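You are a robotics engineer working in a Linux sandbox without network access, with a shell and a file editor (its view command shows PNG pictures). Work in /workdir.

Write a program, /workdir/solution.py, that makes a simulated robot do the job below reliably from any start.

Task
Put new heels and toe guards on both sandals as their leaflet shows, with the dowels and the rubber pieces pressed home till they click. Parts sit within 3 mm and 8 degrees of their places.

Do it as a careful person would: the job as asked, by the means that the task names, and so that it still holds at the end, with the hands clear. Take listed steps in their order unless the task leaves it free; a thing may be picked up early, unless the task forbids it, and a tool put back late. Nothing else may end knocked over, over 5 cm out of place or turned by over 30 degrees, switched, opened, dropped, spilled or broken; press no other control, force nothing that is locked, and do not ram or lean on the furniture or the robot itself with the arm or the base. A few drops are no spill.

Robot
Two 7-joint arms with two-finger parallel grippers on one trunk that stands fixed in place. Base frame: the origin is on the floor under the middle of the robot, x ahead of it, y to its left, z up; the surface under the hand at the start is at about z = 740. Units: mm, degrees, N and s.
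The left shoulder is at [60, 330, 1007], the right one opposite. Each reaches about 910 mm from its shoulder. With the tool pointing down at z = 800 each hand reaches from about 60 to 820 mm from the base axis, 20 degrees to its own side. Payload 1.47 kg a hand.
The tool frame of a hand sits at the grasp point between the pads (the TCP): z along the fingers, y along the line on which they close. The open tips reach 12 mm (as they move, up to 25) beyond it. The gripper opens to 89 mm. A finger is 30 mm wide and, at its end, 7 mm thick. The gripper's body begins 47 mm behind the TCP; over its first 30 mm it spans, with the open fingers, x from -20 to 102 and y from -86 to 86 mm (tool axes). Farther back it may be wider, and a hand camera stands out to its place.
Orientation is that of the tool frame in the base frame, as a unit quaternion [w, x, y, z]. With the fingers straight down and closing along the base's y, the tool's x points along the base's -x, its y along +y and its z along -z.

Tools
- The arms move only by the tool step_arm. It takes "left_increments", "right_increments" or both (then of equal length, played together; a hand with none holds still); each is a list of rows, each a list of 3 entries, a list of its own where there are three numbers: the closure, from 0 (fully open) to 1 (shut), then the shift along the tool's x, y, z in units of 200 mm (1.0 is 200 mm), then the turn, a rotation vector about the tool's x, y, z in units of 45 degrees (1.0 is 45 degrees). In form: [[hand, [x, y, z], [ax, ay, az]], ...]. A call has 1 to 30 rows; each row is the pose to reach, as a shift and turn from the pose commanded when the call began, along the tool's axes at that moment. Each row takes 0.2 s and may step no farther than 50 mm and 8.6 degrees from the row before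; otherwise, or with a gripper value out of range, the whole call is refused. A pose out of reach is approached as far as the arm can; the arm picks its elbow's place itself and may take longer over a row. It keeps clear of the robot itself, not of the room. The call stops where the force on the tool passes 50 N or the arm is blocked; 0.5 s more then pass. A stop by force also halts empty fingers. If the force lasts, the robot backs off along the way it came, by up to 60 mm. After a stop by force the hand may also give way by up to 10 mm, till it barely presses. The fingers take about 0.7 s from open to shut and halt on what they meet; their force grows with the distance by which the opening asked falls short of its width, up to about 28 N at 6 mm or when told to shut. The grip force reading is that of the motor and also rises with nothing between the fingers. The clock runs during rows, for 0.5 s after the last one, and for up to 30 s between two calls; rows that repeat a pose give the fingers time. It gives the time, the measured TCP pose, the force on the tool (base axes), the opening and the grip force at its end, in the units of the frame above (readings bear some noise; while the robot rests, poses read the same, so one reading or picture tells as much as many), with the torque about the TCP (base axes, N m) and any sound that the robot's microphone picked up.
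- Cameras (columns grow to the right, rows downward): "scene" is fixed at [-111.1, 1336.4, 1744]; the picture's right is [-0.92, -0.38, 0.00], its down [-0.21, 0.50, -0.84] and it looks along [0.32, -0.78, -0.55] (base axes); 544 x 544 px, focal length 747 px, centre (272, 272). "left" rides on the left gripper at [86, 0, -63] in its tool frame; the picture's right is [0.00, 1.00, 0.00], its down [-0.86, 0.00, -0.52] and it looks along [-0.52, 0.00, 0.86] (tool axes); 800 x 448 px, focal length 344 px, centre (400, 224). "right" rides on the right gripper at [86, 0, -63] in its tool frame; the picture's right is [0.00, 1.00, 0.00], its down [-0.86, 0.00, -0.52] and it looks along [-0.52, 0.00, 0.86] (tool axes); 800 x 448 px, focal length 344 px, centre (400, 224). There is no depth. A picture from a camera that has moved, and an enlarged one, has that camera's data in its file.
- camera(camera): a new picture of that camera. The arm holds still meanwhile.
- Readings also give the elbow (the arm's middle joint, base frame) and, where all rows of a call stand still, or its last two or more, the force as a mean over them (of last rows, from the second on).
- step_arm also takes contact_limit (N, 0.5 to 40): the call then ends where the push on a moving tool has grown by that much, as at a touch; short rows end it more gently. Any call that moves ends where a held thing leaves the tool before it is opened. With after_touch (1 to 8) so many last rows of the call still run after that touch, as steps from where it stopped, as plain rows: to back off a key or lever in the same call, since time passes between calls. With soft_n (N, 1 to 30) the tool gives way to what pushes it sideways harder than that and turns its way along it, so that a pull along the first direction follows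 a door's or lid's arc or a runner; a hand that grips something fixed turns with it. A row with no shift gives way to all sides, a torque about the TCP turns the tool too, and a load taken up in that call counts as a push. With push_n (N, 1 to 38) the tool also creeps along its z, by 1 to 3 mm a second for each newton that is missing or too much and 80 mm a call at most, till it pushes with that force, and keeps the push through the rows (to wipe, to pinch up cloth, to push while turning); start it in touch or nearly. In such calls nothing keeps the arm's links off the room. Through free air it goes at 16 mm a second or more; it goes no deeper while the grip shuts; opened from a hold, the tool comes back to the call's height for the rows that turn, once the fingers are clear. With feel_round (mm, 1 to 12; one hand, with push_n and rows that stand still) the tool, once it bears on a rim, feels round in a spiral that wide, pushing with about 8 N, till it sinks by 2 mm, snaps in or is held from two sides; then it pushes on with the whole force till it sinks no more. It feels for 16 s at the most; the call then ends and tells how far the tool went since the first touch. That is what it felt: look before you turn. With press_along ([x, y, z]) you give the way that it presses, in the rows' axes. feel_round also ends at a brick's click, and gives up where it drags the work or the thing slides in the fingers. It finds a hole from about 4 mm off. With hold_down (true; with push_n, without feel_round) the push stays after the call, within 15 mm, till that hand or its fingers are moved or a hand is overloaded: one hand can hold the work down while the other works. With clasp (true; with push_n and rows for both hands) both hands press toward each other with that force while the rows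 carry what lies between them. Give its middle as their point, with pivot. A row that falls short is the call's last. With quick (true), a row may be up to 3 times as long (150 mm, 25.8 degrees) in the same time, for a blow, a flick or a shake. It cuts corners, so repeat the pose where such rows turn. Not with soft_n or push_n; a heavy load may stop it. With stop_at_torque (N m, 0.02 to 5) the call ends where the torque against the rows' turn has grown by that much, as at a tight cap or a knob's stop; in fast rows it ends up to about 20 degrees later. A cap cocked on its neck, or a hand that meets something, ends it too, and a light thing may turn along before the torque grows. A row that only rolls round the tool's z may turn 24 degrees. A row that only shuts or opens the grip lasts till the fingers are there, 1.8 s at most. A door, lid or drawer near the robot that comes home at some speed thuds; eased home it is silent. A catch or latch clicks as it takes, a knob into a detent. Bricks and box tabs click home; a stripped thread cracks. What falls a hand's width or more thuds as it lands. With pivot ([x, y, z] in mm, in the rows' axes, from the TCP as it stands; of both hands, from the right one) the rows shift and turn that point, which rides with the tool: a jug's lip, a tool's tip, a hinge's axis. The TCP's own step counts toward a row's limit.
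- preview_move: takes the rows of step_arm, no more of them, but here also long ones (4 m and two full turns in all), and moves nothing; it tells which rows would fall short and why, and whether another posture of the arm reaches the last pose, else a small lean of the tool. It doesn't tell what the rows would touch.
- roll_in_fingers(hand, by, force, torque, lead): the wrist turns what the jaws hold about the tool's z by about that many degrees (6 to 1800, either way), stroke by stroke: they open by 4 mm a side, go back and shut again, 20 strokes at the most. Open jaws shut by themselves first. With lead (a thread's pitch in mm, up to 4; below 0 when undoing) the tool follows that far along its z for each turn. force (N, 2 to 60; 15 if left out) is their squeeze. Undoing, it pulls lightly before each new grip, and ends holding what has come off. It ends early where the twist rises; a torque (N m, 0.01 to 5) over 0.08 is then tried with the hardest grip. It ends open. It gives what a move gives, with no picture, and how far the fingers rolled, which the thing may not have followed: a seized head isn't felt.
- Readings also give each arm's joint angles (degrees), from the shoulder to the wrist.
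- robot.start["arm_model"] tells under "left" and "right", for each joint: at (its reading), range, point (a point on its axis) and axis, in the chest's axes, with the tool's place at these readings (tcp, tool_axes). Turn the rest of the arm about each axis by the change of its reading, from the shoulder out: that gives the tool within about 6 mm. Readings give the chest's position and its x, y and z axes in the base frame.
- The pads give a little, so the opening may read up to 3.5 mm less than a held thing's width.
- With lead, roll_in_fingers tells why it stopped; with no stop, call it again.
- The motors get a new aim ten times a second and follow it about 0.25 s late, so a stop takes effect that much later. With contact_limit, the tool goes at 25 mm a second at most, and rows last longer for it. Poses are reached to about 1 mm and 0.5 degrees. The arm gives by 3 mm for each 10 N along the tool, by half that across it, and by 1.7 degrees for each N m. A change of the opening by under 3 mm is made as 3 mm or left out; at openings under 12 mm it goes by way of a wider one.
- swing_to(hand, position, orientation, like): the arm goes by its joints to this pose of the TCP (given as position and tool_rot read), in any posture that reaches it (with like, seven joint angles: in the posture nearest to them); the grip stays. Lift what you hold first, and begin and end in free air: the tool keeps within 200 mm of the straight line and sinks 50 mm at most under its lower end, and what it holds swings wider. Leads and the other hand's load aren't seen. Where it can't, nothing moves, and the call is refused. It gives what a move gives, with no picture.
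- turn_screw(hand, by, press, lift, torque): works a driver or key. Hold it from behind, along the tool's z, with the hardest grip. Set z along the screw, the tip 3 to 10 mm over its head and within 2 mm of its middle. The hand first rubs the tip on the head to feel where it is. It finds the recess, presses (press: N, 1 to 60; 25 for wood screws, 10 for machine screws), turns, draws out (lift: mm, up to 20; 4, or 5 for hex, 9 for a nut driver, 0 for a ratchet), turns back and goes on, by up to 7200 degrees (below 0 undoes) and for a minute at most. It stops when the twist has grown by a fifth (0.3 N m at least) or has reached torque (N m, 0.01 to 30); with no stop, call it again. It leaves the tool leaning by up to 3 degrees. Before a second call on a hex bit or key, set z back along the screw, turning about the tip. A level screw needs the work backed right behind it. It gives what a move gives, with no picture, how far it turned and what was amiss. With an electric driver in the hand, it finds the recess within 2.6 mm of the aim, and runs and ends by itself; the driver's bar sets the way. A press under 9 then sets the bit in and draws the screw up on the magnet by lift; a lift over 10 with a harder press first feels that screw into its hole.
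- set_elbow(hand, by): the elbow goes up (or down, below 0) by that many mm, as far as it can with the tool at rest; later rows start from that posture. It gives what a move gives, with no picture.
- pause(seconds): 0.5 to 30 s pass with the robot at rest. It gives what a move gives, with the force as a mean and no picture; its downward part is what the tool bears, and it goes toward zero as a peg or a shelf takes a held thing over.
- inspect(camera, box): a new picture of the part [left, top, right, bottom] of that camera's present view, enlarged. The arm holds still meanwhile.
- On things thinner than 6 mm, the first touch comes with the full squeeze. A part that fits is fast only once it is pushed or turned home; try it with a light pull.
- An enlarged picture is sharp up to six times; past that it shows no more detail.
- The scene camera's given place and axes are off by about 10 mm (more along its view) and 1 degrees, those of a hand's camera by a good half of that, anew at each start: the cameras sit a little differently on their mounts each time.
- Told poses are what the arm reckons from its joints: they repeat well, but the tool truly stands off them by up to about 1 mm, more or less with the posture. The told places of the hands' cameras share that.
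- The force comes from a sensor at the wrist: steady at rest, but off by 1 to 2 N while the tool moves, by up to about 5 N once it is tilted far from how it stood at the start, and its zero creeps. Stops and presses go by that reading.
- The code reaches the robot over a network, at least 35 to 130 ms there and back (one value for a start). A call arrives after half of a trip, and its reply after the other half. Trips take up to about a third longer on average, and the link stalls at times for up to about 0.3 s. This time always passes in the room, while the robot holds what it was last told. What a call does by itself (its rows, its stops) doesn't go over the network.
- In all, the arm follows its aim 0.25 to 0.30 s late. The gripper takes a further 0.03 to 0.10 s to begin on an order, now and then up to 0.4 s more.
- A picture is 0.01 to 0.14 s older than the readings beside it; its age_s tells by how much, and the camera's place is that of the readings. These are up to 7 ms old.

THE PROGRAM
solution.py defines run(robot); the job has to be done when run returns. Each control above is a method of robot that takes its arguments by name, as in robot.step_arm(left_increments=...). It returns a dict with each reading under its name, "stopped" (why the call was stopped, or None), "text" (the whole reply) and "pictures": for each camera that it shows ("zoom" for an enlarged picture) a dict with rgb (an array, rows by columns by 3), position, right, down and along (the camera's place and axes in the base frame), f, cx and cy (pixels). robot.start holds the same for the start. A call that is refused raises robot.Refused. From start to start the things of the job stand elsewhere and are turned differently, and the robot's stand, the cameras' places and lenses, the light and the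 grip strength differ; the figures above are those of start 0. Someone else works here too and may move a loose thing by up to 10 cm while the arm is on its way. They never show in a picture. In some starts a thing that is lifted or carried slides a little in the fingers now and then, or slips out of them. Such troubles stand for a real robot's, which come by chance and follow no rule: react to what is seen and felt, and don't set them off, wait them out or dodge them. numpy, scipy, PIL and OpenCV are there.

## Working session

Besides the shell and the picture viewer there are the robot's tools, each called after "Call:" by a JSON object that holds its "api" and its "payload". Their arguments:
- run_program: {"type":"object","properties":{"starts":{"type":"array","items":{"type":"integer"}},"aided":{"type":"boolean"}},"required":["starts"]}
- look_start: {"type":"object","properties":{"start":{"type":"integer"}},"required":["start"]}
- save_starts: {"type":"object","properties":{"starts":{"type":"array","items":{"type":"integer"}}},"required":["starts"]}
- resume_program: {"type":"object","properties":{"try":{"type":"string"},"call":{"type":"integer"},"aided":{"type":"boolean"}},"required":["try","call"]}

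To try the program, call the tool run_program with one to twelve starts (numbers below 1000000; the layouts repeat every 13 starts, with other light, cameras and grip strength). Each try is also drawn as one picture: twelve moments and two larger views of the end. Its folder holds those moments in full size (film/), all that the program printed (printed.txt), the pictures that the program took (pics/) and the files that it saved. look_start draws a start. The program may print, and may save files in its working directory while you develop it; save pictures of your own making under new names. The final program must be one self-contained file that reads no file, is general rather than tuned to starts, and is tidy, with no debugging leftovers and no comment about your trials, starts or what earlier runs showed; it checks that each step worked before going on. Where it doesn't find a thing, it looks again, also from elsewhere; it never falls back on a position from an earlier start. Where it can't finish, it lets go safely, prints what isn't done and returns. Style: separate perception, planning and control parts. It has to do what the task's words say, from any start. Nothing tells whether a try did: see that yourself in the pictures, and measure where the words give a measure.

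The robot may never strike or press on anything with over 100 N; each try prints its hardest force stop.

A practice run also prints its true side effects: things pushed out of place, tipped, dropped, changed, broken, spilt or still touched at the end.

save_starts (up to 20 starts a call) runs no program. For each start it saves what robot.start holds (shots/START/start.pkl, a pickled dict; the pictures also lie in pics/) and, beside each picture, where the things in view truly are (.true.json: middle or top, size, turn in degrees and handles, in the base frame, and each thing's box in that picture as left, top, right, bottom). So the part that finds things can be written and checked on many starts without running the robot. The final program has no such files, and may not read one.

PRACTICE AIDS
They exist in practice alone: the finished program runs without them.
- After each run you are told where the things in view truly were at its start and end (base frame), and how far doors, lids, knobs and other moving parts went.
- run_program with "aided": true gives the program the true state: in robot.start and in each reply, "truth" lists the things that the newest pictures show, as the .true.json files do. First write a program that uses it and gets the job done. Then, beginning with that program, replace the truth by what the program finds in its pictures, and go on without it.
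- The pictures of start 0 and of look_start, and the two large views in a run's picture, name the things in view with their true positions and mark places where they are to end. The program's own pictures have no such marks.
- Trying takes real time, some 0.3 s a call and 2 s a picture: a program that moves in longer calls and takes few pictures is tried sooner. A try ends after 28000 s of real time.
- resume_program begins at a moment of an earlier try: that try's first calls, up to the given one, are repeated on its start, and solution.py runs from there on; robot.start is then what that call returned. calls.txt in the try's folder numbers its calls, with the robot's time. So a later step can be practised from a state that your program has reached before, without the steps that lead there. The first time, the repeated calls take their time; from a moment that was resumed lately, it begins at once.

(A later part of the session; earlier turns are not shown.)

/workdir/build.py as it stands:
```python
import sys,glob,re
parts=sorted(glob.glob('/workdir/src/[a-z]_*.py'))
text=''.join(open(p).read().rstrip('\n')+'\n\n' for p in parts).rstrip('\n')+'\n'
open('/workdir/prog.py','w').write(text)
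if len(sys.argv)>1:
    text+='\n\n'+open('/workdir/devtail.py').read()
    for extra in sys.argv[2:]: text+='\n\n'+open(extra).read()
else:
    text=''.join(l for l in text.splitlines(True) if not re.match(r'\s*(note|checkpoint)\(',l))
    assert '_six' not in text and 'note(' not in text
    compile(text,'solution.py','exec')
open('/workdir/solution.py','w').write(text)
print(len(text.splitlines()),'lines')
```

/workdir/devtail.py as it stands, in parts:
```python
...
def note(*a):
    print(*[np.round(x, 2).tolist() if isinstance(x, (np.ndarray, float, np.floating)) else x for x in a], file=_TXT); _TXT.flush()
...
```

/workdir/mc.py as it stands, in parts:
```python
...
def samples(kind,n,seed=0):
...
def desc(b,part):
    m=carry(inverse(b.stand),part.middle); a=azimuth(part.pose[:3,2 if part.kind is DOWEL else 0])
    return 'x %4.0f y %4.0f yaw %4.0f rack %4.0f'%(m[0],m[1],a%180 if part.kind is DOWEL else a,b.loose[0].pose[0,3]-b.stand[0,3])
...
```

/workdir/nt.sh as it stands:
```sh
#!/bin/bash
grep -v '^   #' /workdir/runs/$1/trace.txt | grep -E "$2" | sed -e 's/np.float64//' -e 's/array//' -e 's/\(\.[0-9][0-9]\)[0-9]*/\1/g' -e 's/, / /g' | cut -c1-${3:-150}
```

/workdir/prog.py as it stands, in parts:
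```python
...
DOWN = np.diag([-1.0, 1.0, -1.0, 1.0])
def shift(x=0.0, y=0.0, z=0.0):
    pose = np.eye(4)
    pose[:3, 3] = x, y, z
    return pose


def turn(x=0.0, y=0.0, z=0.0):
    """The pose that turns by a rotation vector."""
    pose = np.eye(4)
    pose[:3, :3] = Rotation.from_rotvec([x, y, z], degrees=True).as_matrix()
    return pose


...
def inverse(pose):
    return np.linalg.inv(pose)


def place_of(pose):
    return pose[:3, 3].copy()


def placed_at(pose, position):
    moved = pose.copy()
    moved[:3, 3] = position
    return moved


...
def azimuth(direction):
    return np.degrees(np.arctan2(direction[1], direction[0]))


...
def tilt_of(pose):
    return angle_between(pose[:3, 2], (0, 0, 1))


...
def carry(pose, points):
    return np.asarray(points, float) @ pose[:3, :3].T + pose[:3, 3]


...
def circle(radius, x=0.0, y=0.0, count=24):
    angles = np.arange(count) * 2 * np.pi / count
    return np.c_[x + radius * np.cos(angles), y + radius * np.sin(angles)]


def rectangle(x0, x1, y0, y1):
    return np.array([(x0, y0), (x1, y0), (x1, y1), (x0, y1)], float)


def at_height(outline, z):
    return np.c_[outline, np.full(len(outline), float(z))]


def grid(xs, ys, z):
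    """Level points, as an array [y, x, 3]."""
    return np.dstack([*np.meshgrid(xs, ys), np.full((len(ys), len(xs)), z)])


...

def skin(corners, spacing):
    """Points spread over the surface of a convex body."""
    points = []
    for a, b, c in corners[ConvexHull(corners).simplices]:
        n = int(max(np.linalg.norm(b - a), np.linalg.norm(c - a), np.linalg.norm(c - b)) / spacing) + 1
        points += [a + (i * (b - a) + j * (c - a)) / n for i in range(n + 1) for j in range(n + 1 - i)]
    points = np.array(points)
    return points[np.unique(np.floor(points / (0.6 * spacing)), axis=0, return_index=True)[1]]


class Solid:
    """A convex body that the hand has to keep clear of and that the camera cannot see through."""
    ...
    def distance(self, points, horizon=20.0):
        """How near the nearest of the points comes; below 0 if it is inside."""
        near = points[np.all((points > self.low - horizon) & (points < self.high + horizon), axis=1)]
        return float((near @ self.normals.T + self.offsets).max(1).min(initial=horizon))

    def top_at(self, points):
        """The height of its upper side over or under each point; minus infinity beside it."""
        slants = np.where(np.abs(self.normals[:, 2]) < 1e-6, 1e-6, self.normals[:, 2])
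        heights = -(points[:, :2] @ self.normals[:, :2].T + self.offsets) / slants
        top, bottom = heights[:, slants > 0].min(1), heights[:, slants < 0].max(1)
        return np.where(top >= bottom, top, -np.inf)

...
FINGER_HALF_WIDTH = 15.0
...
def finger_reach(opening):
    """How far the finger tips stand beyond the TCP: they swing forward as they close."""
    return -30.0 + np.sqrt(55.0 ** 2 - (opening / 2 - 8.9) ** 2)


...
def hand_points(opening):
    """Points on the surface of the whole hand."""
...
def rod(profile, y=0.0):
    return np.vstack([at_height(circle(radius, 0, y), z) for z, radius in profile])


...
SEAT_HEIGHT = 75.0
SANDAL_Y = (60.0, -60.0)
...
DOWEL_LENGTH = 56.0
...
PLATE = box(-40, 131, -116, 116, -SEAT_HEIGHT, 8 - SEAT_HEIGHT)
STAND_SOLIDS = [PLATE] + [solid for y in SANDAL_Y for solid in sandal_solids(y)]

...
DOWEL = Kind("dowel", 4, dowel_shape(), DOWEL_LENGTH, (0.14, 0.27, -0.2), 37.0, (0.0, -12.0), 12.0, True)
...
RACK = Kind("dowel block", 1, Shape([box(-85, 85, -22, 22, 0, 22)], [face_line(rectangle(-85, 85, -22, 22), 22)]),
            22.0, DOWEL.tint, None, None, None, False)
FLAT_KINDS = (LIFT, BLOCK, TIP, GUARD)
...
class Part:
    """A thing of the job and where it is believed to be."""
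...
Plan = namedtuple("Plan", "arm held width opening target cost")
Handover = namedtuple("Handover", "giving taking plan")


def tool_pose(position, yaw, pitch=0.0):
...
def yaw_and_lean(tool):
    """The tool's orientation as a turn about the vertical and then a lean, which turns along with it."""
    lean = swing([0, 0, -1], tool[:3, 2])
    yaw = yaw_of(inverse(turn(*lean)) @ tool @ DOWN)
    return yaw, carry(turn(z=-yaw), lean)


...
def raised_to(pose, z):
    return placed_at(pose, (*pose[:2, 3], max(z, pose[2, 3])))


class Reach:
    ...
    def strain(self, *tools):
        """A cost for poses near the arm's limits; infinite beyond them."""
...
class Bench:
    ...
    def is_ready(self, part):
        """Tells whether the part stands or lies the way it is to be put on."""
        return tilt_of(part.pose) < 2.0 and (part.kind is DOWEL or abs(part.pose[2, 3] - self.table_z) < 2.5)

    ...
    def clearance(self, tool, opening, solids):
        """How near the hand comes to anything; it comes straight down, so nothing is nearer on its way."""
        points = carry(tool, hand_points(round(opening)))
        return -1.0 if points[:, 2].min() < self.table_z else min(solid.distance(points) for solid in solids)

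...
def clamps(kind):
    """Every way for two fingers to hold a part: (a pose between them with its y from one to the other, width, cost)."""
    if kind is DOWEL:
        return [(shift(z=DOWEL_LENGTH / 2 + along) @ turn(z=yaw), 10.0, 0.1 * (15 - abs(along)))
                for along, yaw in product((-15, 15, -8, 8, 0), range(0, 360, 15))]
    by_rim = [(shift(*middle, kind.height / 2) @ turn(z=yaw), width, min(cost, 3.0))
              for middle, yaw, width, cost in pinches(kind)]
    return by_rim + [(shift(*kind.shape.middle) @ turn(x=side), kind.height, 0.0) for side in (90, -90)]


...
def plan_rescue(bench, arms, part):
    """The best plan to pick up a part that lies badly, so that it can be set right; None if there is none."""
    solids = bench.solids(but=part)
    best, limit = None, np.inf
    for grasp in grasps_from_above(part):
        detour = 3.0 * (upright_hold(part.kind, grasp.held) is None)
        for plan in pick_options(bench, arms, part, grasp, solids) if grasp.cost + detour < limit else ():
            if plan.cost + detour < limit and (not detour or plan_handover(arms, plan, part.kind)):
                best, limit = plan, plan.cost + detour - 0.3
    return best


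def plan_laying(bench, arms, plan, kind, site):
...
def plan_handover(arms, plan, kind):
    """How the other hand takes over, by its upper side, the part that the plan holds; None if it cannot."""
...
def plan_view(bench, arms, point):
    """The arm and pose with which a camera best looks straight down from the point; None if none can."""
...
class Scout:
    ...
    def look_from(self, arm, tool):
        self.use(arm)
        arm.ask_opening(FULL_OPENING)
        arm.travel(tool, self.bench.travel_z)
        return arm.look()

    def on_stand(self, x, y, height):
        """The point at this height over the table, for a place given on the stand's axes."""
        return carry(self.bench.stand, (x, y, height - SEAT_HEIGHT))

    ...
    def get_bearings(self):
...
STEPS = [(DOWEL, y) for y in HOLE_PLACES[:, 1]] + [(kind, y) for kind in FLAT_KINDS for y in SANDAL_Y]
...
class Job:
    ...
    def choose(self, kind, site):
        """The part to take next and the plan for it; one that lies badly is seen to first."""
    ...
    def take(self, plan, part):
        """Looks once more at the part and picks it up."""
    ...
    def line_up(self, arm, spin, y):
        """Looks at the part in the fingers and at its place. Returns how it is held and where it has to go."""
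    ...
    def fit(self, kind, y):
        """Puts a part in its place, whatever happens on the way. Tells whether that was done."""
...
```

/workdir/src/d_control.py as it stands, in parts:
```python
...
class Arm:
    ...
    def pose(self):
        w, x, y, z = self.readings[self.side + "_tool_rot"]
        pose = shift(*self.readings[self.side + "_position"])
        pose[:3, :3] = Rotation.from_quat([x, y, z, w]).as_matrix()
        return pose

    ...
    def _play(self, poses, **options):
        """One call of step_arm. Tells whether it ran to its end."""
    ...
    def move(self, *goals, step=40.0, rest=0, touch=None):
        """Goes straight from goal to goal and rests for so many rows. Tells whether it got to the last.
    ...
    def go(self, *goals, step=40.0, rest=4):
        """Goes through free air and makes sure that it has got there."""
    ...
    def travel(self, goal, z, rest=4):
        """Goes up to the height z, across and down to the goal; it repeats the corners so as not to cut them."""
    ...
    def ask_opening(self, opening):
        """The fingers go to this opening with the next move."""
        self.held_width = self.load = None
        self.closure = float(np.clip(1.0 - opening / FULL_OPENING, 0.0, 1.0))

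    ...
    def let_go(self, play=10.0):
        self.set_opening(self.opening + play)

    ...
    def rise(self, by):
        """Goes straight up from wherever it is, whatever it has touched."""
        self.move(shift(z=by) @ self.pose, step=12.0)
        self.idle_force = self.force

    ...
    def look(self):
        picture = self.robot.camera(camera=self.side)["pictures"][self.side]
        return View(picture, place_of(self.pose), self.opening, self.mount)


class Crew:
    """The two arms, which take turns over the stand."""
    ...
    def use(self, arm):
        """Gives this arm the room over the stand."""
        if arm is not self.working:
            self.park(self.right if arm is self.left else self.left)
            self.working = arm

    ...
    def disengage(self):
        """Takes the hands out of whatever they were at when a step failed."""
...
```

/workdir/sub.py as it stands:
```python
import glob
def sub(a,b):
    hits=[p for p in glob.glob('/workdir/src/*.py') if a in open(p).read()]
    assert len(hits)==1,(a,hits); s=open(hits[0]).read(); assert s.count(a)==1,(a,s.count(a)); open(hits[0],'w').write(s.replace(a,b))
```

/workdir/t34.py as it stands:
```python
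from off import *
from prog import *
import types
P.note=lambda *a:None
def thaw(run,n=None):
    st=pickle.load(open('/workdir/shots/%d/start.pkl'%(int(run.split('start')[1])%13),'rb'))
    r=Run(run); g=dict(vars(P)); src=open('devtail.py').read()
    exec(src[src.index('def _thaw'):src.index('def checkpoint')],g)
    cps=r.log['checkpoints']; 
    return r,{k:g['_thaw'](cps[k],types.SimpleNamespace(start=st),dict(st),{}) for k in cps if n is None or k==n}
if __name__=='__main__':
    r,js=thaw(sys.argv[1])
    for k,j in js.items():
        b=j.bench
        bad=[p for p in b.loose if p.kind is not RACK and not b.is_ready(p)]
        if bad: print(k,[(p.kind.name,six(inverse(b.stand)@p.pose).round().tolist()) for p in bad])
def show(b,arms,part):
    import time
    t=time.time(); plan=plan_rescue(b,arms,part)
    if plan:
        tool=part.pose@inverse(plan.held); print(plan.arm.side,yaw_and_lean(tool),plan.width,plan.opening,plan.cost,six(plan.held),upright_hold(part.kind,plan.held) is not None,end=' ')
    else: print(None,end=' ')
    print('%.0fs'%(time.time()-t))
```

```bash
cd /workdir; for d in 025_start2 025_start3 025_start6 025_start8 023_start17; do echo == $d; uniq -c runs/$d/printed.txt | cut -c1-170 | tail -8; grep -n "CHECKPOINT" runs/$d/trace.txt | awk '{printf "%s ",$2}'; echo; done; cat > t36.py <<'E'
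from t34 import *
for run in sys.argv[1:]:
    r,js=thaw(run); print(run); seen=set()
    for k,j in js.items():
        b=j.bench
        bad=[(p.kind.name,tuple(carry(inverse(b.stand),p.middle).round().tolist()),round(tilt_of(p.pose))) for p in b.loose if p.kind is not RACK and not b.is_ready(p)]
        if bad and str(bad) not in seen: seen.add(str(bad)); print('  ',k,bad)
E
python3 t36.py 025_start2 025_start3 025_start6 025_start8 025_start11
```

```text
== 025_start2
      1 heel lift on the left sandal: it left the fingers
      1 heel lift on the left sandal: the fingers shut to 0.0 mm, not to 53.2
      1 heel lift on the left sandal: there is no free spot for the heel lift
      1 heel lift on the left sandal: it left the fingers
      1 heel tip on the left sandal: it left the fingers
      1 toe guard on the left sandal: it left the fingers
      1 Not done: dowel on the right sandal, heel lift on the right sandal, heel block on the right sandal, heel tip on the right sandal
      1 calls 573 real 1274
44 51 88 113 140 140 160 189 192 202 233 246 279 393 393 409 409 422 462 462 469 540 
== 025_start3
      1 heel tip on the right sandal: the heel tip is no longer where it was
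      1 heel tip on the right sandal: it left the fingers
      1 heel tip on the right sandal: the right hand does not get to [343. -57. 995.]
      1 heel tip on the right sandal: the right hand does not get to [344. -56. 990.]
      1 heel tip on the right sandal: the right hand does not get to [343. -57. 995.]
      1 heel tip on the right sandal: the right hand does not get to [344. -55. 990.]
      1 Not done: heel tip on the right sandal
      1 calls 762 real 1436
41 68 91 98 147 235 259 271 305 317 355 368 403 423 434 471 471 483 534 561 600 642 684 699 729 
== 025_start6
      1 heel block on the right sandal: the heel block is no longer where it was
      1 heel block on the right sandal: it left the fingers
      1 heel tip on the left sandal: it left the fingers
      1 heel tip on the right sandal: it left the fingers
      1 toe guard on the left sandal: it left the fingers
      3 toe guard on the right sandal: no toe guard is to be seen where a hand can take it
      1 Not done: toe guard on the right sandal
      1 calls 526 real 1043
42 76 101 125 149 157 184 199 206 265 268 303 331 343 405 413 449 456 495 495 504 519 
== 025_start8
      1 heel block on the left sandal: it left the fingers
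      1 heel tip on the left sandal: it left the fingers
      1 heel tip on the left sandal: the fingers shut to 0.0 mm, not to 49.3
      3 heel tip on the right sandal: no heel tip is to be seen where a hand can take it
      1 toe guard on the left sandal: it left the fingers
      1 toe guard on the right sandal: something is in the fingers' way to the toe guard
      1 Not done: heel tip on the right sandal
      1 calls 670 real 1475
42 50 79 102 125 148 156 186 193 211 240 250 275 306 317 343 493 502 531 564 567 574 610 616 
== 023_start17
      1 heel tip on the left sandal: the heel tip is 5.2 mm off its height
      1 heel tip on the left sandal: the heel tip is 5.1 mm off its height
      1 heel tip on the left sandal: the heel tip does not go on
      1 heel tip on the left sandal: the fingers shut to 0.0 mm, not to 46.7
      1 heel tip on the left sandal: the heel tip does not go on
      3 heel tip on the right sandal: no heel tip is to be seen where a hand can take it
      1 Not done: heel tip on the right sandal
      1 calls 623 real 1379
41 66 89 113 136 152 167 187 204 242 263 334 353 427 509 517 528 544 547 577 
025_start2
   88 [('dowel', (-165.0, -63.0, -70.0), 90)]
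025_start3
025_start6
025_start8
025_start11
```

```bash
cd /workdir; cat > ex/drag.py <<'E'
def experiment(robot):
    crew = Crew(robot)
    T = list(robot.start["truth"])
    tips = np.array([(x, y, finger_reach(0)) for x in (-15, 15) for y in (-7, 7)], float)
    def where(arm, name, near):
        arm.look()
        c = [t for t in robot.truth if t["name"] == name]
        return min((np.array(t["centre"], float) for t in c), key=lambda p: np.linalg.norm(p - near))
    k = 0
    for name, h in (("heel lift", 4), ("heel block", 15), ("heel tip", 5), ("toe guard", 5)):
        for t in [t for t in T if t["name"] == name]:
            p = np.array(t["centre"], float); k += 1
            arm = crew.left if p[1] > 0 else crew.right
            crew.use(arm); arm.ask_opening(0)
            R = turn(0, -30 if k % 2 else 0, 0) @ turn(z=90 if p[1] < 0 else 270) @ DOWN
            c = carry(R, tips); low = c[c[:, 2] < c[:, 2].min() + .5].mean(0)
            tool = shift(*(p + (-12, 0, h) - low)) @ R
            arm.travel(shift(z=60) @ tool, 950)
            p0 = where(arm, name, p)
            arm.go(shift(z=15) @ tool)
            arm.move(shift(z=-3) @ tool, step=3.0, touch=2.0)
            down = (inverse(arm.aim)[:3, :3] @ (0, 0, -1.0)).tolist()
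            way = np.array([-25.0, 0, 0])
            try:
                arm._play([shift(*way * s) @ arm.aim for s in np.linspace(0, 1, 9)], push_n=4.0, press_along=down)
            except OutOfReach as e:
                print(e); arm._play([shift(*way * s) @ arm.aim for s in np.linspace(0, 1, 9)], push_n=4.0)
            f = arm.force - arm.idle_force; end = place_of(arm.pose) - place_of(tool)
            arm.rise(60)
            print(name, k % 2, "moved", (where(arm, name, p) - p0).round(1), "tool", end.round(1), "F", f.round(1))
E
python3 build.py dev ex/drag.py
```

```text
2407 lines
```

Call:
{"api": "run_program", "payload": {"starts": [3], "aided": true}}

```text
start 3: the program ran to its end; ended at 33 s after 18 calls; force stops 0; side effects: none; picture: runs/029_start3/film.png
truly, at the start (base frame, mm): heel lift middle [255.0, 199.0, 744.0], turned -8.0 degrees; heel block middle [482.0, 148.0, 755.0], turned 5.0 degrees; heel lift middle [379.0, 177.0, 744.0], turned -39.0 degrees; heel block middle [563.0, 202.0, 755.0], turned -173.0 degrees; dowel middle [318.0, 78.0, 773.0], turned -91.0 degrees; dowel middle [317.0, 33.0, 773.0], turned -91.0 degrees; heel tip middle [405.0, -239.0, 745.0], turned -154.0 degrees; toe guard middle [236.0, -128.0, 745.0], turned -98.0 degrees; dowel middle [316.0, -12.0, 773.0], turned -91.0 degrees; dowel middle [315.0, -57.0, 773.0], turned -91.0 degrees; heel tip middle [587.0, -197.0, 745.0], turned 40.0 degrees; toe guard middle [497.0, -188.0, 745.0], turned -83.0 degrees; dowel block middle [316.0, 10.0, 751.0], turned -91.0 degrees; phone middle [410.0, 350.0, 779.0], turned -90.0 degrees; foam cover middle [480.0, 315.0, 766.0], turned -90.0 degrees; sandal leaflet middle [719.0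, 67.0, 873.0], turned -89.0 degrees
truly, at the end (base frame, mm): heel lift middle [255.0, 199.0, 744.0], turned -8.0 degrees; heel block middle [482.0, 148.0, 755.0], turned 5.0 degrees; heel lift middle [379.0, 177.0, 744.0], turned -39.0 degrees; heel block middle [563.0, 202.0, 755.0], turned -173.0 degrees; dowel middle [318.0, 78.0, 773.0], turned -91.0 degrees; dowel middle [317.0, 33.0, 773.0], turned -91.0 degrees; heel tip middle [405.0, -239.0, 745.0], turned -154.0 degrees; dowel middle [316.0, -12.0, 773.0], turned -91.0 degrees; dowel middle [315.0, -57.0, 773.0], turned -91.0 degrees; heel tip middle [587.0, -197.0, 745.0], turned 40.0 degrees; toe guard middle [497.0, -188.0, 745.0], turned -83.0 degrees; battery pack middle [300.0, 350.0, 751.0], turned -90.0 degrees; dowel block middle [316.0, 10.0, 751.0], turned -91.0 degrees; phone middle [410.0, 350.0, 779.0], turned -90.0 degrees; foam cover middle [480.0, 315.0, 766.0], turned -90.0 degrees; ring light parts board middle [480.0, 350.0, 752.0], turned -90.0 degrees
EXC OutOfReach('the left hand does not get to [237. 199. 833.]') ['travel', 'go']
calls 18 real 26
```

```bash
cd /workdir; tail -12 runs/029_start3/trace.txt | cut -c1-200; sed -i 's/R = turn(0, -30 if k % 2 else 0, 0)/R = turn(0, -30 if p[0] > 450 else 0, 0)/; s/print(name, k % 2,/print(name, p[0] > 450,/' ex/drag.py; python3 build.py dev ex/drag.py
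```

```text
  File "solution.py", line 2341, in run
    (globals().get("experiment") or _run)(_Rec(robot))
    ~~~~~~~~~~~~~~~~~~~~~~~~~~~~~~~~~~~~~^^^^^^^^^^^^^
  File "solution.py", line 2395, in experiment
    arm.travel(shift(z=60) @ tool, 950)
    ~~~~~~~~~~^^^^^^^^^^^^^^^^^^^^^^^^^
  File "solution.py", line 1587, in travel
    self.go(onto, onto, goal, rest=rest)
    ~~~~~~~^^^^^^^^^^^^^^^^^^^^^^^^^^^^^
  File "solution.py", line 1573, in go
    raise OutOfReach("the %s hand does not get to %s" % (self.side, np.round(place_of(goals[-1]))))
<run_path>.OutOfReach: the left hand does not get to [237. 199. 833.]
2407 lines
```

Call:
{"api": "run_program", "payload": {"starts": [3], "aided": true}}

```text
start 3: the program ran to its end; ended at 142 s after 77 calls; force stops 0; side effects: none; picture: runs/030_start3/film.png
truly, at the start (base frame, mm): heel lift middle [255.0, 199.0, 744.0], turned -8.0 degrees; heel block middle [482.0, 148.0, 755.0], turned 5.0 degrees; heel lift middle [379.0, 177.0, 744.0], turned -39.0 degrees; heel block middle [563.0, 202.0, 755.0], turned -173.0 degrees; dowel middle [318.0, 78.0, 773.0], turned -91.0 degrees; dowel middle [317.0, 33.0, 773.0], turned -91.0 degrees; heel tip middle [405.0, -239.0, 745.0], turned -154.0 degrees; toe guard middle [236.0, -128.0, 745.0], turned -98.0 degrees; dowel middle [316.0, -12.0, 773.0], turned -91.0 degrees; dowel middle [315.0, -57.0, 773.0], turned -91.0 degrees; heel tip middle [587.0, -197.0, 745.0], turned 40.0 degrees; toe guard middle [497.0, -188.0, 745.0], turned -83.0 degrees; dowel block middle [316.0, 10.0, 751.0], turned -91.0 degrees; phone middle [410.0, 350.0, 779.0], turned -90.0 degrees; foam cover middle [480.0, 315.0, 766.0], turned -90.0 degrees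; sandal leaflet middle [719.0, 67.0, 873.0], turned -89.0 degrees
truly, at the end (base frame, mm): heel lift middle [230.0, 199.0, 744.0], turned -8.0 degrees; heel block middle [459.0, 149.0, 755.0], turned 5.0 degrees; heel lift middle [355.0, 177.0, 744.0], turned -39.0 degrees; heel block middle [540.0, 203.0, 755.0], turned -173.0 degrees; dowel middle [318.0, 78.0, 773.0], turned -91.0 degrees; dowel middle [317.0, 33.0, 773.0], turned -91.0 degrees; heel tip middle [406.0, -240.0, 745.0], turned -157.0 degrees; toe guard middle [236.0, -128.0, 745.0], turned -98.0 degrees; dowel middle [316.0, -12.0, 773.0], turned -91.0 degrees; dowel middle [315.0, -57.0, 773.0], turned -91.0 degrees; heel tip middle [577.0, -197.0, 745.0], turned 40.0 degrees; toe guard middle [498.0, -188.0, 745.0], turned -83.0 degrees; dowel block middle [316.0, 10.0, 751.0], turned -91.0 degrees; microphone middle [480.0, 395.0, 786.0], turned -90.0 degrees; lower pole middle [550.0, 395.0, 789.0], turned -90.0 degrees; phone middle [410.0, 350.0, 779.0], turned -90.0 degrees
heel lift False moved [-25.   0.   0.] tool [-23.6  -1.5   0.1] F [ 1.5 -0.5  3.8]
heel lift False moved [-24.   0.   0.] tool [-23.5  -0.3   0. ] F [ 0.9 -0.1  3.2]
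heel block True moved [-23.   1.   0.] tool [-23.8  -0.9  -1. ] F [ 1.3 -0.4  3.1]
heel block True moved [-23.   1.   0.] tool [-23.5   0.   -1.3] F [ 2.1 -0.4  4.5]
heel tip False moved [ 1. -1.  0.] tool [-26.    0.7  -0.7] F [0.1 0.1 0.1]
heel tip True moved [-10.   0.   0.] tool [-22.9   1.   -1. ] F [2.6 0.1 4.8]
toe guard False moved [0. 0. 0.] tool [-24.5   0.   -2.3] F [-0.1  0.  -0.3]
toe guard True moved [1. 0. 0.] tool [-25.4  -0.4  -6.9] F [0.5 0.  0.3]
calls 77 real 135
```

```bash
cd /workdir; grep -v camera runs/030_start3/trace.txt | tail -32 | cut -c1-230
```

```text
SHORT [1.3, 1.8, 3.1, 0.24, -0.08, 0.4] [52.6, -26.8, -64.5, 117.6, -24.7, 76.2, 86.6]
   #42 l 1 77.4 [450.1, 500.4, 1020.1] F [0.1, 0.2, -0.2] w 0.0 j7 87.3 
   #43 set_elbow {'hand': 'left', 'by': 300}
ELBOW [10.5, -11.8, -31.1, 118.8, -6.3, 71.7, 71.9] [-0.7, -0.3, 0.3, 0.24, -0.08, -0.08]
   #44 r 22 84.5 [410.3, -319.9, 972.7] F [-0.4, 0.2, 0.6] w 0.0 j7 32.1 
   #45 r 17 88.5 [392.0, -238.7, 835.1] F [-0.2, -0.1, 0.6] w 0.0 j7 102.9 
   #47 r 6 90.3 [392.3, -238.6, 790.1] F [0.0, -0.4, 0.4] w 0.0 j7 104.7 
   #48 r 7 92.4 [392.5, -238.7, 774.9] F [-0.1, -0.2, 1.2] w 0.0 j7 105.7 ['stopped in row 7 (right hand): the force on the tool changed by as much as was asked; the commanded pose now l']
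   #49 r 9 94.8 [367.0, -238.3, 773.6] F [0.1, -0.3, 0.5] w 0.0 j7 105.5 
   #50 r 5 96.4 [366.3, -237.9, 833.2] F [-0.1, 0.0, 0.3] w 0.0 j7 103.0 
   #52 r 18 100.7 [568.0, -196.9, 833.2] F [-0.4, -0.5, -0.3] w 0.0 j7 160.7 
   #53 r 3 101.8 [568.1, -196.9, 833.3] F [-0.5, -0.6, -0.4] w 0.0 j7 160.7 
   #55 r 6 103.8 [567.8, -196.5, 788.7] F [-0.1, -0.9, -0.7] w 0.0 j7 173.5 
   #56 r 7 105.8 [567.8, -197.2, 774.0] F [-0.6, -0.8, 0.0] w 0.0 j7 176.3 ['stopped in row 7 (right hand): the force on the tool changed by as much as was asked; the commanded pose now l']
   #57 r 9 108.2 [546.0, -196.0, 773.5] F [2.5, -0.8, 4.1] w 0.0 j7 175.3 
   #58 r 5 109.8 [544.3, -195.4, 830.1] F [-0.2, -0.7, -0.3] w 0.0 j7 155.8 
   #60 r 21 114.6 [223.1, -127.8, 831.3] F [0.1, 0.0, 0.5] w 0.0 j7 142.5 
   #61 r 3 115.8 [223.1, -127.7, 831.3] F [0.1, 0.0, 0.5] w 0.0 j7 142.5 
SHORT [-0.3, 0.9, 2.98, -0.08, -0.08, 0.16] [53.3, -29.3, -2.6, 168.8, -1.8, 40.5, 142.5]
   #62 r 5 117.4 [224.2, -128.1, 834.2] F [-0.2, 0.0, 0.6] w 0.0 j7 141.8 
   #64 r 6 119.2 [223.8, -128.8, 789.6] F [0.4, -0.1, 0.4] w 0.0 j7 141.4 
   #65 r 7 121.3 [224.4, -128.3, 774.9] F [-0.4, -0.3, 1.3] w 0.0 j7 141.2 ['stopped in row 7 (right hand): the force on the tool changed by as much as was asked; the commanded pose now l']
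   #66 r 9 123.7 [199.5, -128.0, 772.0] F [0.3, -0.1, 0.1] w 0.0 j7 144.5 
   #67 r 5 125.2 [199.5, -128.5, 829.0] F [0.3, 0.0, 0.0] w 0.0 j7 144.1 
   #69 r 20 130.9 [479.7, -187.2, 832.0] F [-0.2, -1.0, 0.1] w 0.0 j7 123.1 
   #70 r 3 132.1 [479.7, -187.2, 832.0] F [-0.2, -1.0, 0.1] w 0.0 j7 123.1 
SHORT [-0.8, 0.59, 2.57, -0.0, 0.11, -0.2] [-71.1, -13.1, 93.4, 156.2, -7.7, -4.6, 123.1]
   #71 r 5 133.7 [478.7, -187.8, 833.7] F [-0.5, -0.6, -0.3] w 0.0 j7 122.7 
   #73 r 6 135.5 [478.6, -187.9, 789.2] F [-0.5, -0.4, -0.1] w 0.0 j7 127.0 
   #74 r 7 137.6 [478.7, -186.7, 773.6] F [-0.3, -0.5, 0.5] w 0.0 j7 129.3 ['stopped in row 7 (right hand): the force on the tool changed by as much as was asked; the commanded pose now l']
   #75 r 9 140.0 [453.5, -188.4, 767.6] F [0.0, -0.4, 0.2] w 0.0 j7 129.0 
   #76 r 5 141.6 [452.7, -188.7, 821.5] F [-0.1, -0.7, -0.6] w 0.0 j7 117.5 
```

```bash
cd /workdir; python3 - <<'E'
from sub import sub
sub('''STAND_SOLIDS = [PLATE] +''','''POSTS = [rod([(8 - SEAT_HEIGHT, 21.0), (0.0, 12.0)], y) + (15.0, 0.0, 0.0) for y in SANDAL_Y]
STAND_SOLIDS = [PLATE] +''')
sub('''        return [(shift(z=DOWEL_LENGTH / 2 + along) @ turn(z=yaw), 10.0, 0.1 * (15 - abs(along)))
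                for along, yaw in product((-15, 15, -8, 8, 0), range(0, 360, 15))]
''','''        across = [(shift(z=DOWEL_LENGTH / 2 + along) @ turn(z=yaw), 10.0, 0.1 * abs(15 - abs(along)))
                  for along, yaw in product((-15, 15, -8, 8, 0), range(0, 360, 15))]
        return across + [(shift(z=DOWEL_LENGTH / 2) @ turn(x=side), DOWEL_LENGTH, 2.0) for side in (90, -90)]
''')
sub('''            if plan.cost + detour < limit and (not detour or plan_handover(arms, plan, part.kind)):
                best, limit = plan, plan.cost + detour - 0.3
    return best

''','''            cost = plan.cost + detour
            if cost < limit and detour and (grasp.width == DOWEL_LENGTH or not plan_handover(arms, plan, part.kind)):
                cost += 5.0  # it can only be laid elsewhere as it hangs
            if cost < limit:
                best, limit = plan._replace(cost=cost), cost - 0.3
    return best


def fingertip_poses(part):
    """The poses in which the shut fingers touch the part's upper side well within its rim, the plainest first."""
    solid, ticks = part.solid, np.arange(-32.0, 32.5)
    spots = grid(ticks, ticks, 0.0).reshape(-1, 3) + part.middle
    spots = spots[np.all([solid.top_at(spots + step) > -np.inf for step in at_height(circle(4.3, count=8), 0)], axis=0)]
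    spots = thinned(spots, 16.0)
    end = at_height(rectangle(-FINGER_HALF_WIDTH, FINGER_HALF_WIDTH, -7, 7), finger_reach(0))
    tips = hand_points(0)[hand_points(0)[:, 2] > finger_reach(0) - 10.0]
    leans = [(0.0, 0.0)] + [lean for angle in (15.0, 30.0, 45.0) for lean in circle(angle, count=8)]
    poses = []
    for lean, yaw in product(leans, range(0, 360, 15)):
        attitude = turn(*lean) @ turn(z=yaw) @ DOWN
        corners = carry(attitude, end)
        lowest = np.average(corners, 0, np.exp(-corners[:, 2]))
        for spot in spots:
            points = carry(attitude, tips) + spot - lowest
            tool = shift(*spot - lowest) @ shift(z=(solid.top_at(points) - points[:, 2]).max()) @ attitude
            poses.append((np.linalg.norm(lean) + np.linalg.norm(spot - part.middle), tool))
    return [tool for _, tool in sorted(poses, key=lambda pose: pose[0])]


def plan_drag(bench, arms, part):
    """How a finger tip draws a part that no hand can take to where one can; None if there is no such way."""
    bench = copy(bench)
    bench.loose = [other for other in bench.loose if other is not part]
    solids = bench.solids()
    barriers = [Solid(carry(bench.stand, body)) for body in POSTS + [PLATE]] + [other.solid for other in bench.loose]
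    surface = carry(part.pose, skin(part.kind.shape.corners, 4.0))
    margins = [min(barrier.distance(surface), 1.0) - 1.0 for barrier in barriers]
    touches = [(arm, tool) for tool in fingertip_poses(part) if bench.clearance(tool, 0, solids) > 2.5
               for arm in arms if arm.reach.strain(tool, raised_to(tool, bench.travel_z)) < 1.0]
    angles = azimuth(part.pose[:3, 2]) + np.array([0, 180]) if part.kind is DOWEL else range(0, 360, 30)
    best, limit = None, np.inf
    for length, angle in product((15.0, 25.0, 40.0, 55.0, 70.0), angles):
        stages = [share * length * turn(z=angle)[:3, 0] for share in (1.0, 0.75, 0.5, 0.25)]
        if any(barrier.distance(surface + stage) < margin
               for barrier, margin in zip(barriers, margins) for stage in stages):
            continue
        drag = next((Drag(arm, tool, stages[0]) for arm, tool in touches
                     if arm.reach.strain(shift(*stages[0]) @ tool) < 1.0
                     and all(bench.clearance(shift(*stage) @ tool, 0, solids) > 2.5 for stage in stages)), None)
        plan = drag and plan_rescue(bench, arms, Part(part.kind, shift(*drag.way) @ part.pose))
        if plan and plan.cost + 0.05 * length < limit:
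            best, limit = drag, plan.cost + 0.05 * length
    return best

''')
sub('''Handover = namedtuple("Handover", "giving taking plan")
''','''Handover = namedtuple("Handover", "giving taking plan")
Drag = namedtuple("Drag", "arm tool way")
''')
sub('''    points = np.array(points)
    return points[np.unique(np.floor(points / (0.6 * spacing)), axis=0, return_index=True)[1]]
''','''    return thinned(np.array(points), 0.6 * spacing)
''')
sub('''def skin(corners, spacing):''','''def thinned(points, cell):
    """One of the points for each cube of this size."""
    return points[np.unique(np.floor(points / cell), axis=0, return_index=True)[1]]


def skin(corners, spacing):''')
E
python3 build.py dev; cat > mc5.py <<'E'
import mc
from mc import *
kind={k.name.split()[-1]:k for k in (DOWEL,)+FLAT_KINDS}[sys.argv[1]]
ok=0;S=[s for s in samples(kind,int(sys.argv[2])) if carry(inverse(s[0].stand),s[2].middle)[0]<50]
for b,arms,part in S:
    t=time.time(); plan=plan_rescue(b,arms,part); d=None if plan else plan_drag(b,arms,part); ok+=bool(plan or d)
    print(desc(b,part),'grasp %.1f w %.0f'%(plan.cost,plan.width) if plan else ('drag',d.arm.side,yaw_and_lean(d.tool),d.way) if d else None,'%.0fs'%(time.time()-t),flush=True)
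print(ok,len(S))
E
(timeout 570 python3 mc5.py dowel 30 > /tmp/d.txt &  timeout 570 python3 mc5.py lift 24 > /tmp/l.txt; wait); cat /tmp/d.txt /tmp/l.txt | sed 's/np.float64//g; s/array//g; s/\(\.[0-9]\)[0-9]*/\1/g'
```

```text
2432 lines
x  -24 y   25 yaw  152 rack  -75 None 16s
x   25 y   16 yaw  140 rack  -98 None 14s
x   48 y  -45 yaw  168 rack -140 None 8s
x  -29 y  -44 yaw   54 rack  -75 None 7s
x  -36 y  -80 yaw   84 rack  -73 grasp 6.3 w 10 1s
x  -36 y    7 yaw   93 rack -148 grasp 5.4 w 10 1s
x    5 y   25 yaw  148 rack  -76 None 14s
x    4 y   -6 yaw  155 rack  -75 None 20s
x  -23 y  -32 yaw   97 rack  -65 None 12s
x   -6 y  -89 yaw  178 rack  -73 grasp 16.4 w 56 2s
x  -21 y  -12 yaw   77 rack -128 grasp 6.4 w 10 1s
x   39 y   -3 yaw   98 rack  -65 None 9s
x  -36 y  -28 yaw   62 rack  -99 ('drag', 'left', ((105.0), ([0., 0., 0.])), ([11.7, 22.1,  0. ])) 42s
x  -31 y   10 yaw   23 rack -144 grasp 7.2 w 10 2s
x   16 y  -12 yaw  150 rack -109 ('drag', 'left', ((89.9), ([-30.,  -0.,   0.])), ([-60.3,  35.5,   0. ])) 25s
x   44 y   95 yaw  176 rack -133 None 6s
x   48 y  -21 yaw  149 rack  -79 None 13s
x   -1 y  -23 yaw  178 rack  -77 None 18s
x   -1 y   -2 yaw   31 rack -108 ('drag', 'right', ((-59.9), ([0., 0., 0.])), ([-47. , -28.5,   0. ])) 23s
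x   28 y  -40 yaw  107 rack  -81 None 12s
x  -26 y   -0 yaw   88 rack -140 grasp 5.2 w 10 1s
x  -27 y  -13 yaw   25 rack  -89 grasp 12.8 w 10 2s
x  -11 y   -9 yaw   32 rack -116 ('drag', 'left', ((119.9), ([0., 0., 0.])), ([-34. , -21.1,  -0. ])) 128s
x    3 y  -91 yaw   21 rack  -81 ('drag', 'left', ((59.9), ([13. ,  7.5,  0. ])), ([-23.4,  -8.9,  -0. ])) 16s
x  -25 y   19 yaw   40 rack  -88 None 11s
x    3 y  -15 yaw   32 rack  -64 None 18s
x    7 y  101 yaw  144 rack -138 grasp 7.6 w 10 1s
x   33 y  -23 yaw   84 rack -141 None 7s
x    6 y  -24 yaw   15 rack -119 None 10s
13 29
x  -36 y    7 yaw  -87 rack -148 grasp 2.9 w 53 0s
x    4 y   -6 yaw  155 rack  -75 None 67s
x   39 y   -3 yaw  -82 rack  -65 None 60s
x  -36 y  -28 yaw -118 rack  -99 ('drag', 'left', ((0.0), ([0., 0., 0.])), ([ -0., -25.,   0.])) 66s
x  -31 y   10 yaw   23 rack -144 grasp 6.4 w 64 2s
x   44 y   95 yaw   -4 rack -133 ('drag', 'left', ((-105.0), ([14.5,  3.9,  0. ])), ([ 0., 55.,  0.])) 66s
x   48 y  -21 yaw  -31 rack  -79 None 45s
x   -1 y   -2 yaw   31 rack -108 ('drag', 'left', ((119.9), ([0., 0., 0.])), ([-34.6, -20. ,   0. ])) 65s
x  -26 y   -0 yaw  -92 rack -140 grasp 4.0 w 53 0s
x  -27 y  -13 yaw -155 rack  -89 ('drag', 'left', ((-75.0), ([0., 0., 0.])), ([13. , -7.5,  0. ])) 58s
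x  -11 y   -9 yaw -148 rack -116 grasp 10.1 w 65 2s
x  -25 y   19 yaw -140 rack  -88 ('drag', 'right', ((-59.9), ([14.5,  3.9,  0. ])), ([ 20. , -34.6,   0. ])) 50s
x  -32 y  -12 yaw  -22 rack -113 grasp 9.2 w 65 2s
x   -3 y    3 yaw  128 rack  -82 ('drag', 'left', ((59.9), ([0., 0., 0.])), ([13. , -7.5,  0. ])) 44s
x   48 y  -32 yaw  140 rack -100 None 26s
x  -23 y  -21 yaw  130 rack -115 grasp 5.0 w 63 1s
```

```bash
cd /workdir; cat > ex/land.py <<'E'
def experiment(robot):
    job = Job(robot); job.scout.get_bearings(); bench = job.bench
    first = int(robot.start["left_position"][0] * 10) % 3 % 2
    seen = []
    for k, (kind, y) in enumerate(STEPS[:4]):
        if k < first:
            job.fit(kind, y); continue
        y = STEPS[first + (k % 2) * (2 - first)][1] if first else STEPS[(k * 3) % 4][1]
        site = bench.site(kind, y)
        try:
            plan, part = job.choose(kind, site); job.take(plan, part); arm = plan.arm
            job.line_up(arm, placed_at(inverse(site) @ plan.target, (0, 0, 0)), y)
            arm.let_go(14.0)
        except Trouble as t:
            print(t); job.crew.disengage(); continue
        arm.move(arm.aim, rest=5)
        found = {}
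        for x in (-60, 40):
            job.scout.look_from(*plan_view(bench, job.crew.arms, job.scout.on_stand(x, 0, 300)))
            for t in robot.truth:
                if t["name"] == "dowel" and t["tilt"] > 3: found[tuple(t["centre"])] = t
        new = [t for c, t in found.items() if all(np.linalg.norm(np.array(c) - s) > 6 for s in seen)]
        seen += [np.array(t["centre"]) for t in new]
        note("LANDED", y, [(carry(inverse(bench.stand), t["centre"]) + (0, 0, 75)).round().tolist() for t in new], new[:1])
E
python3 build.py dev ex/land.py
```

```text
2458 lines
```

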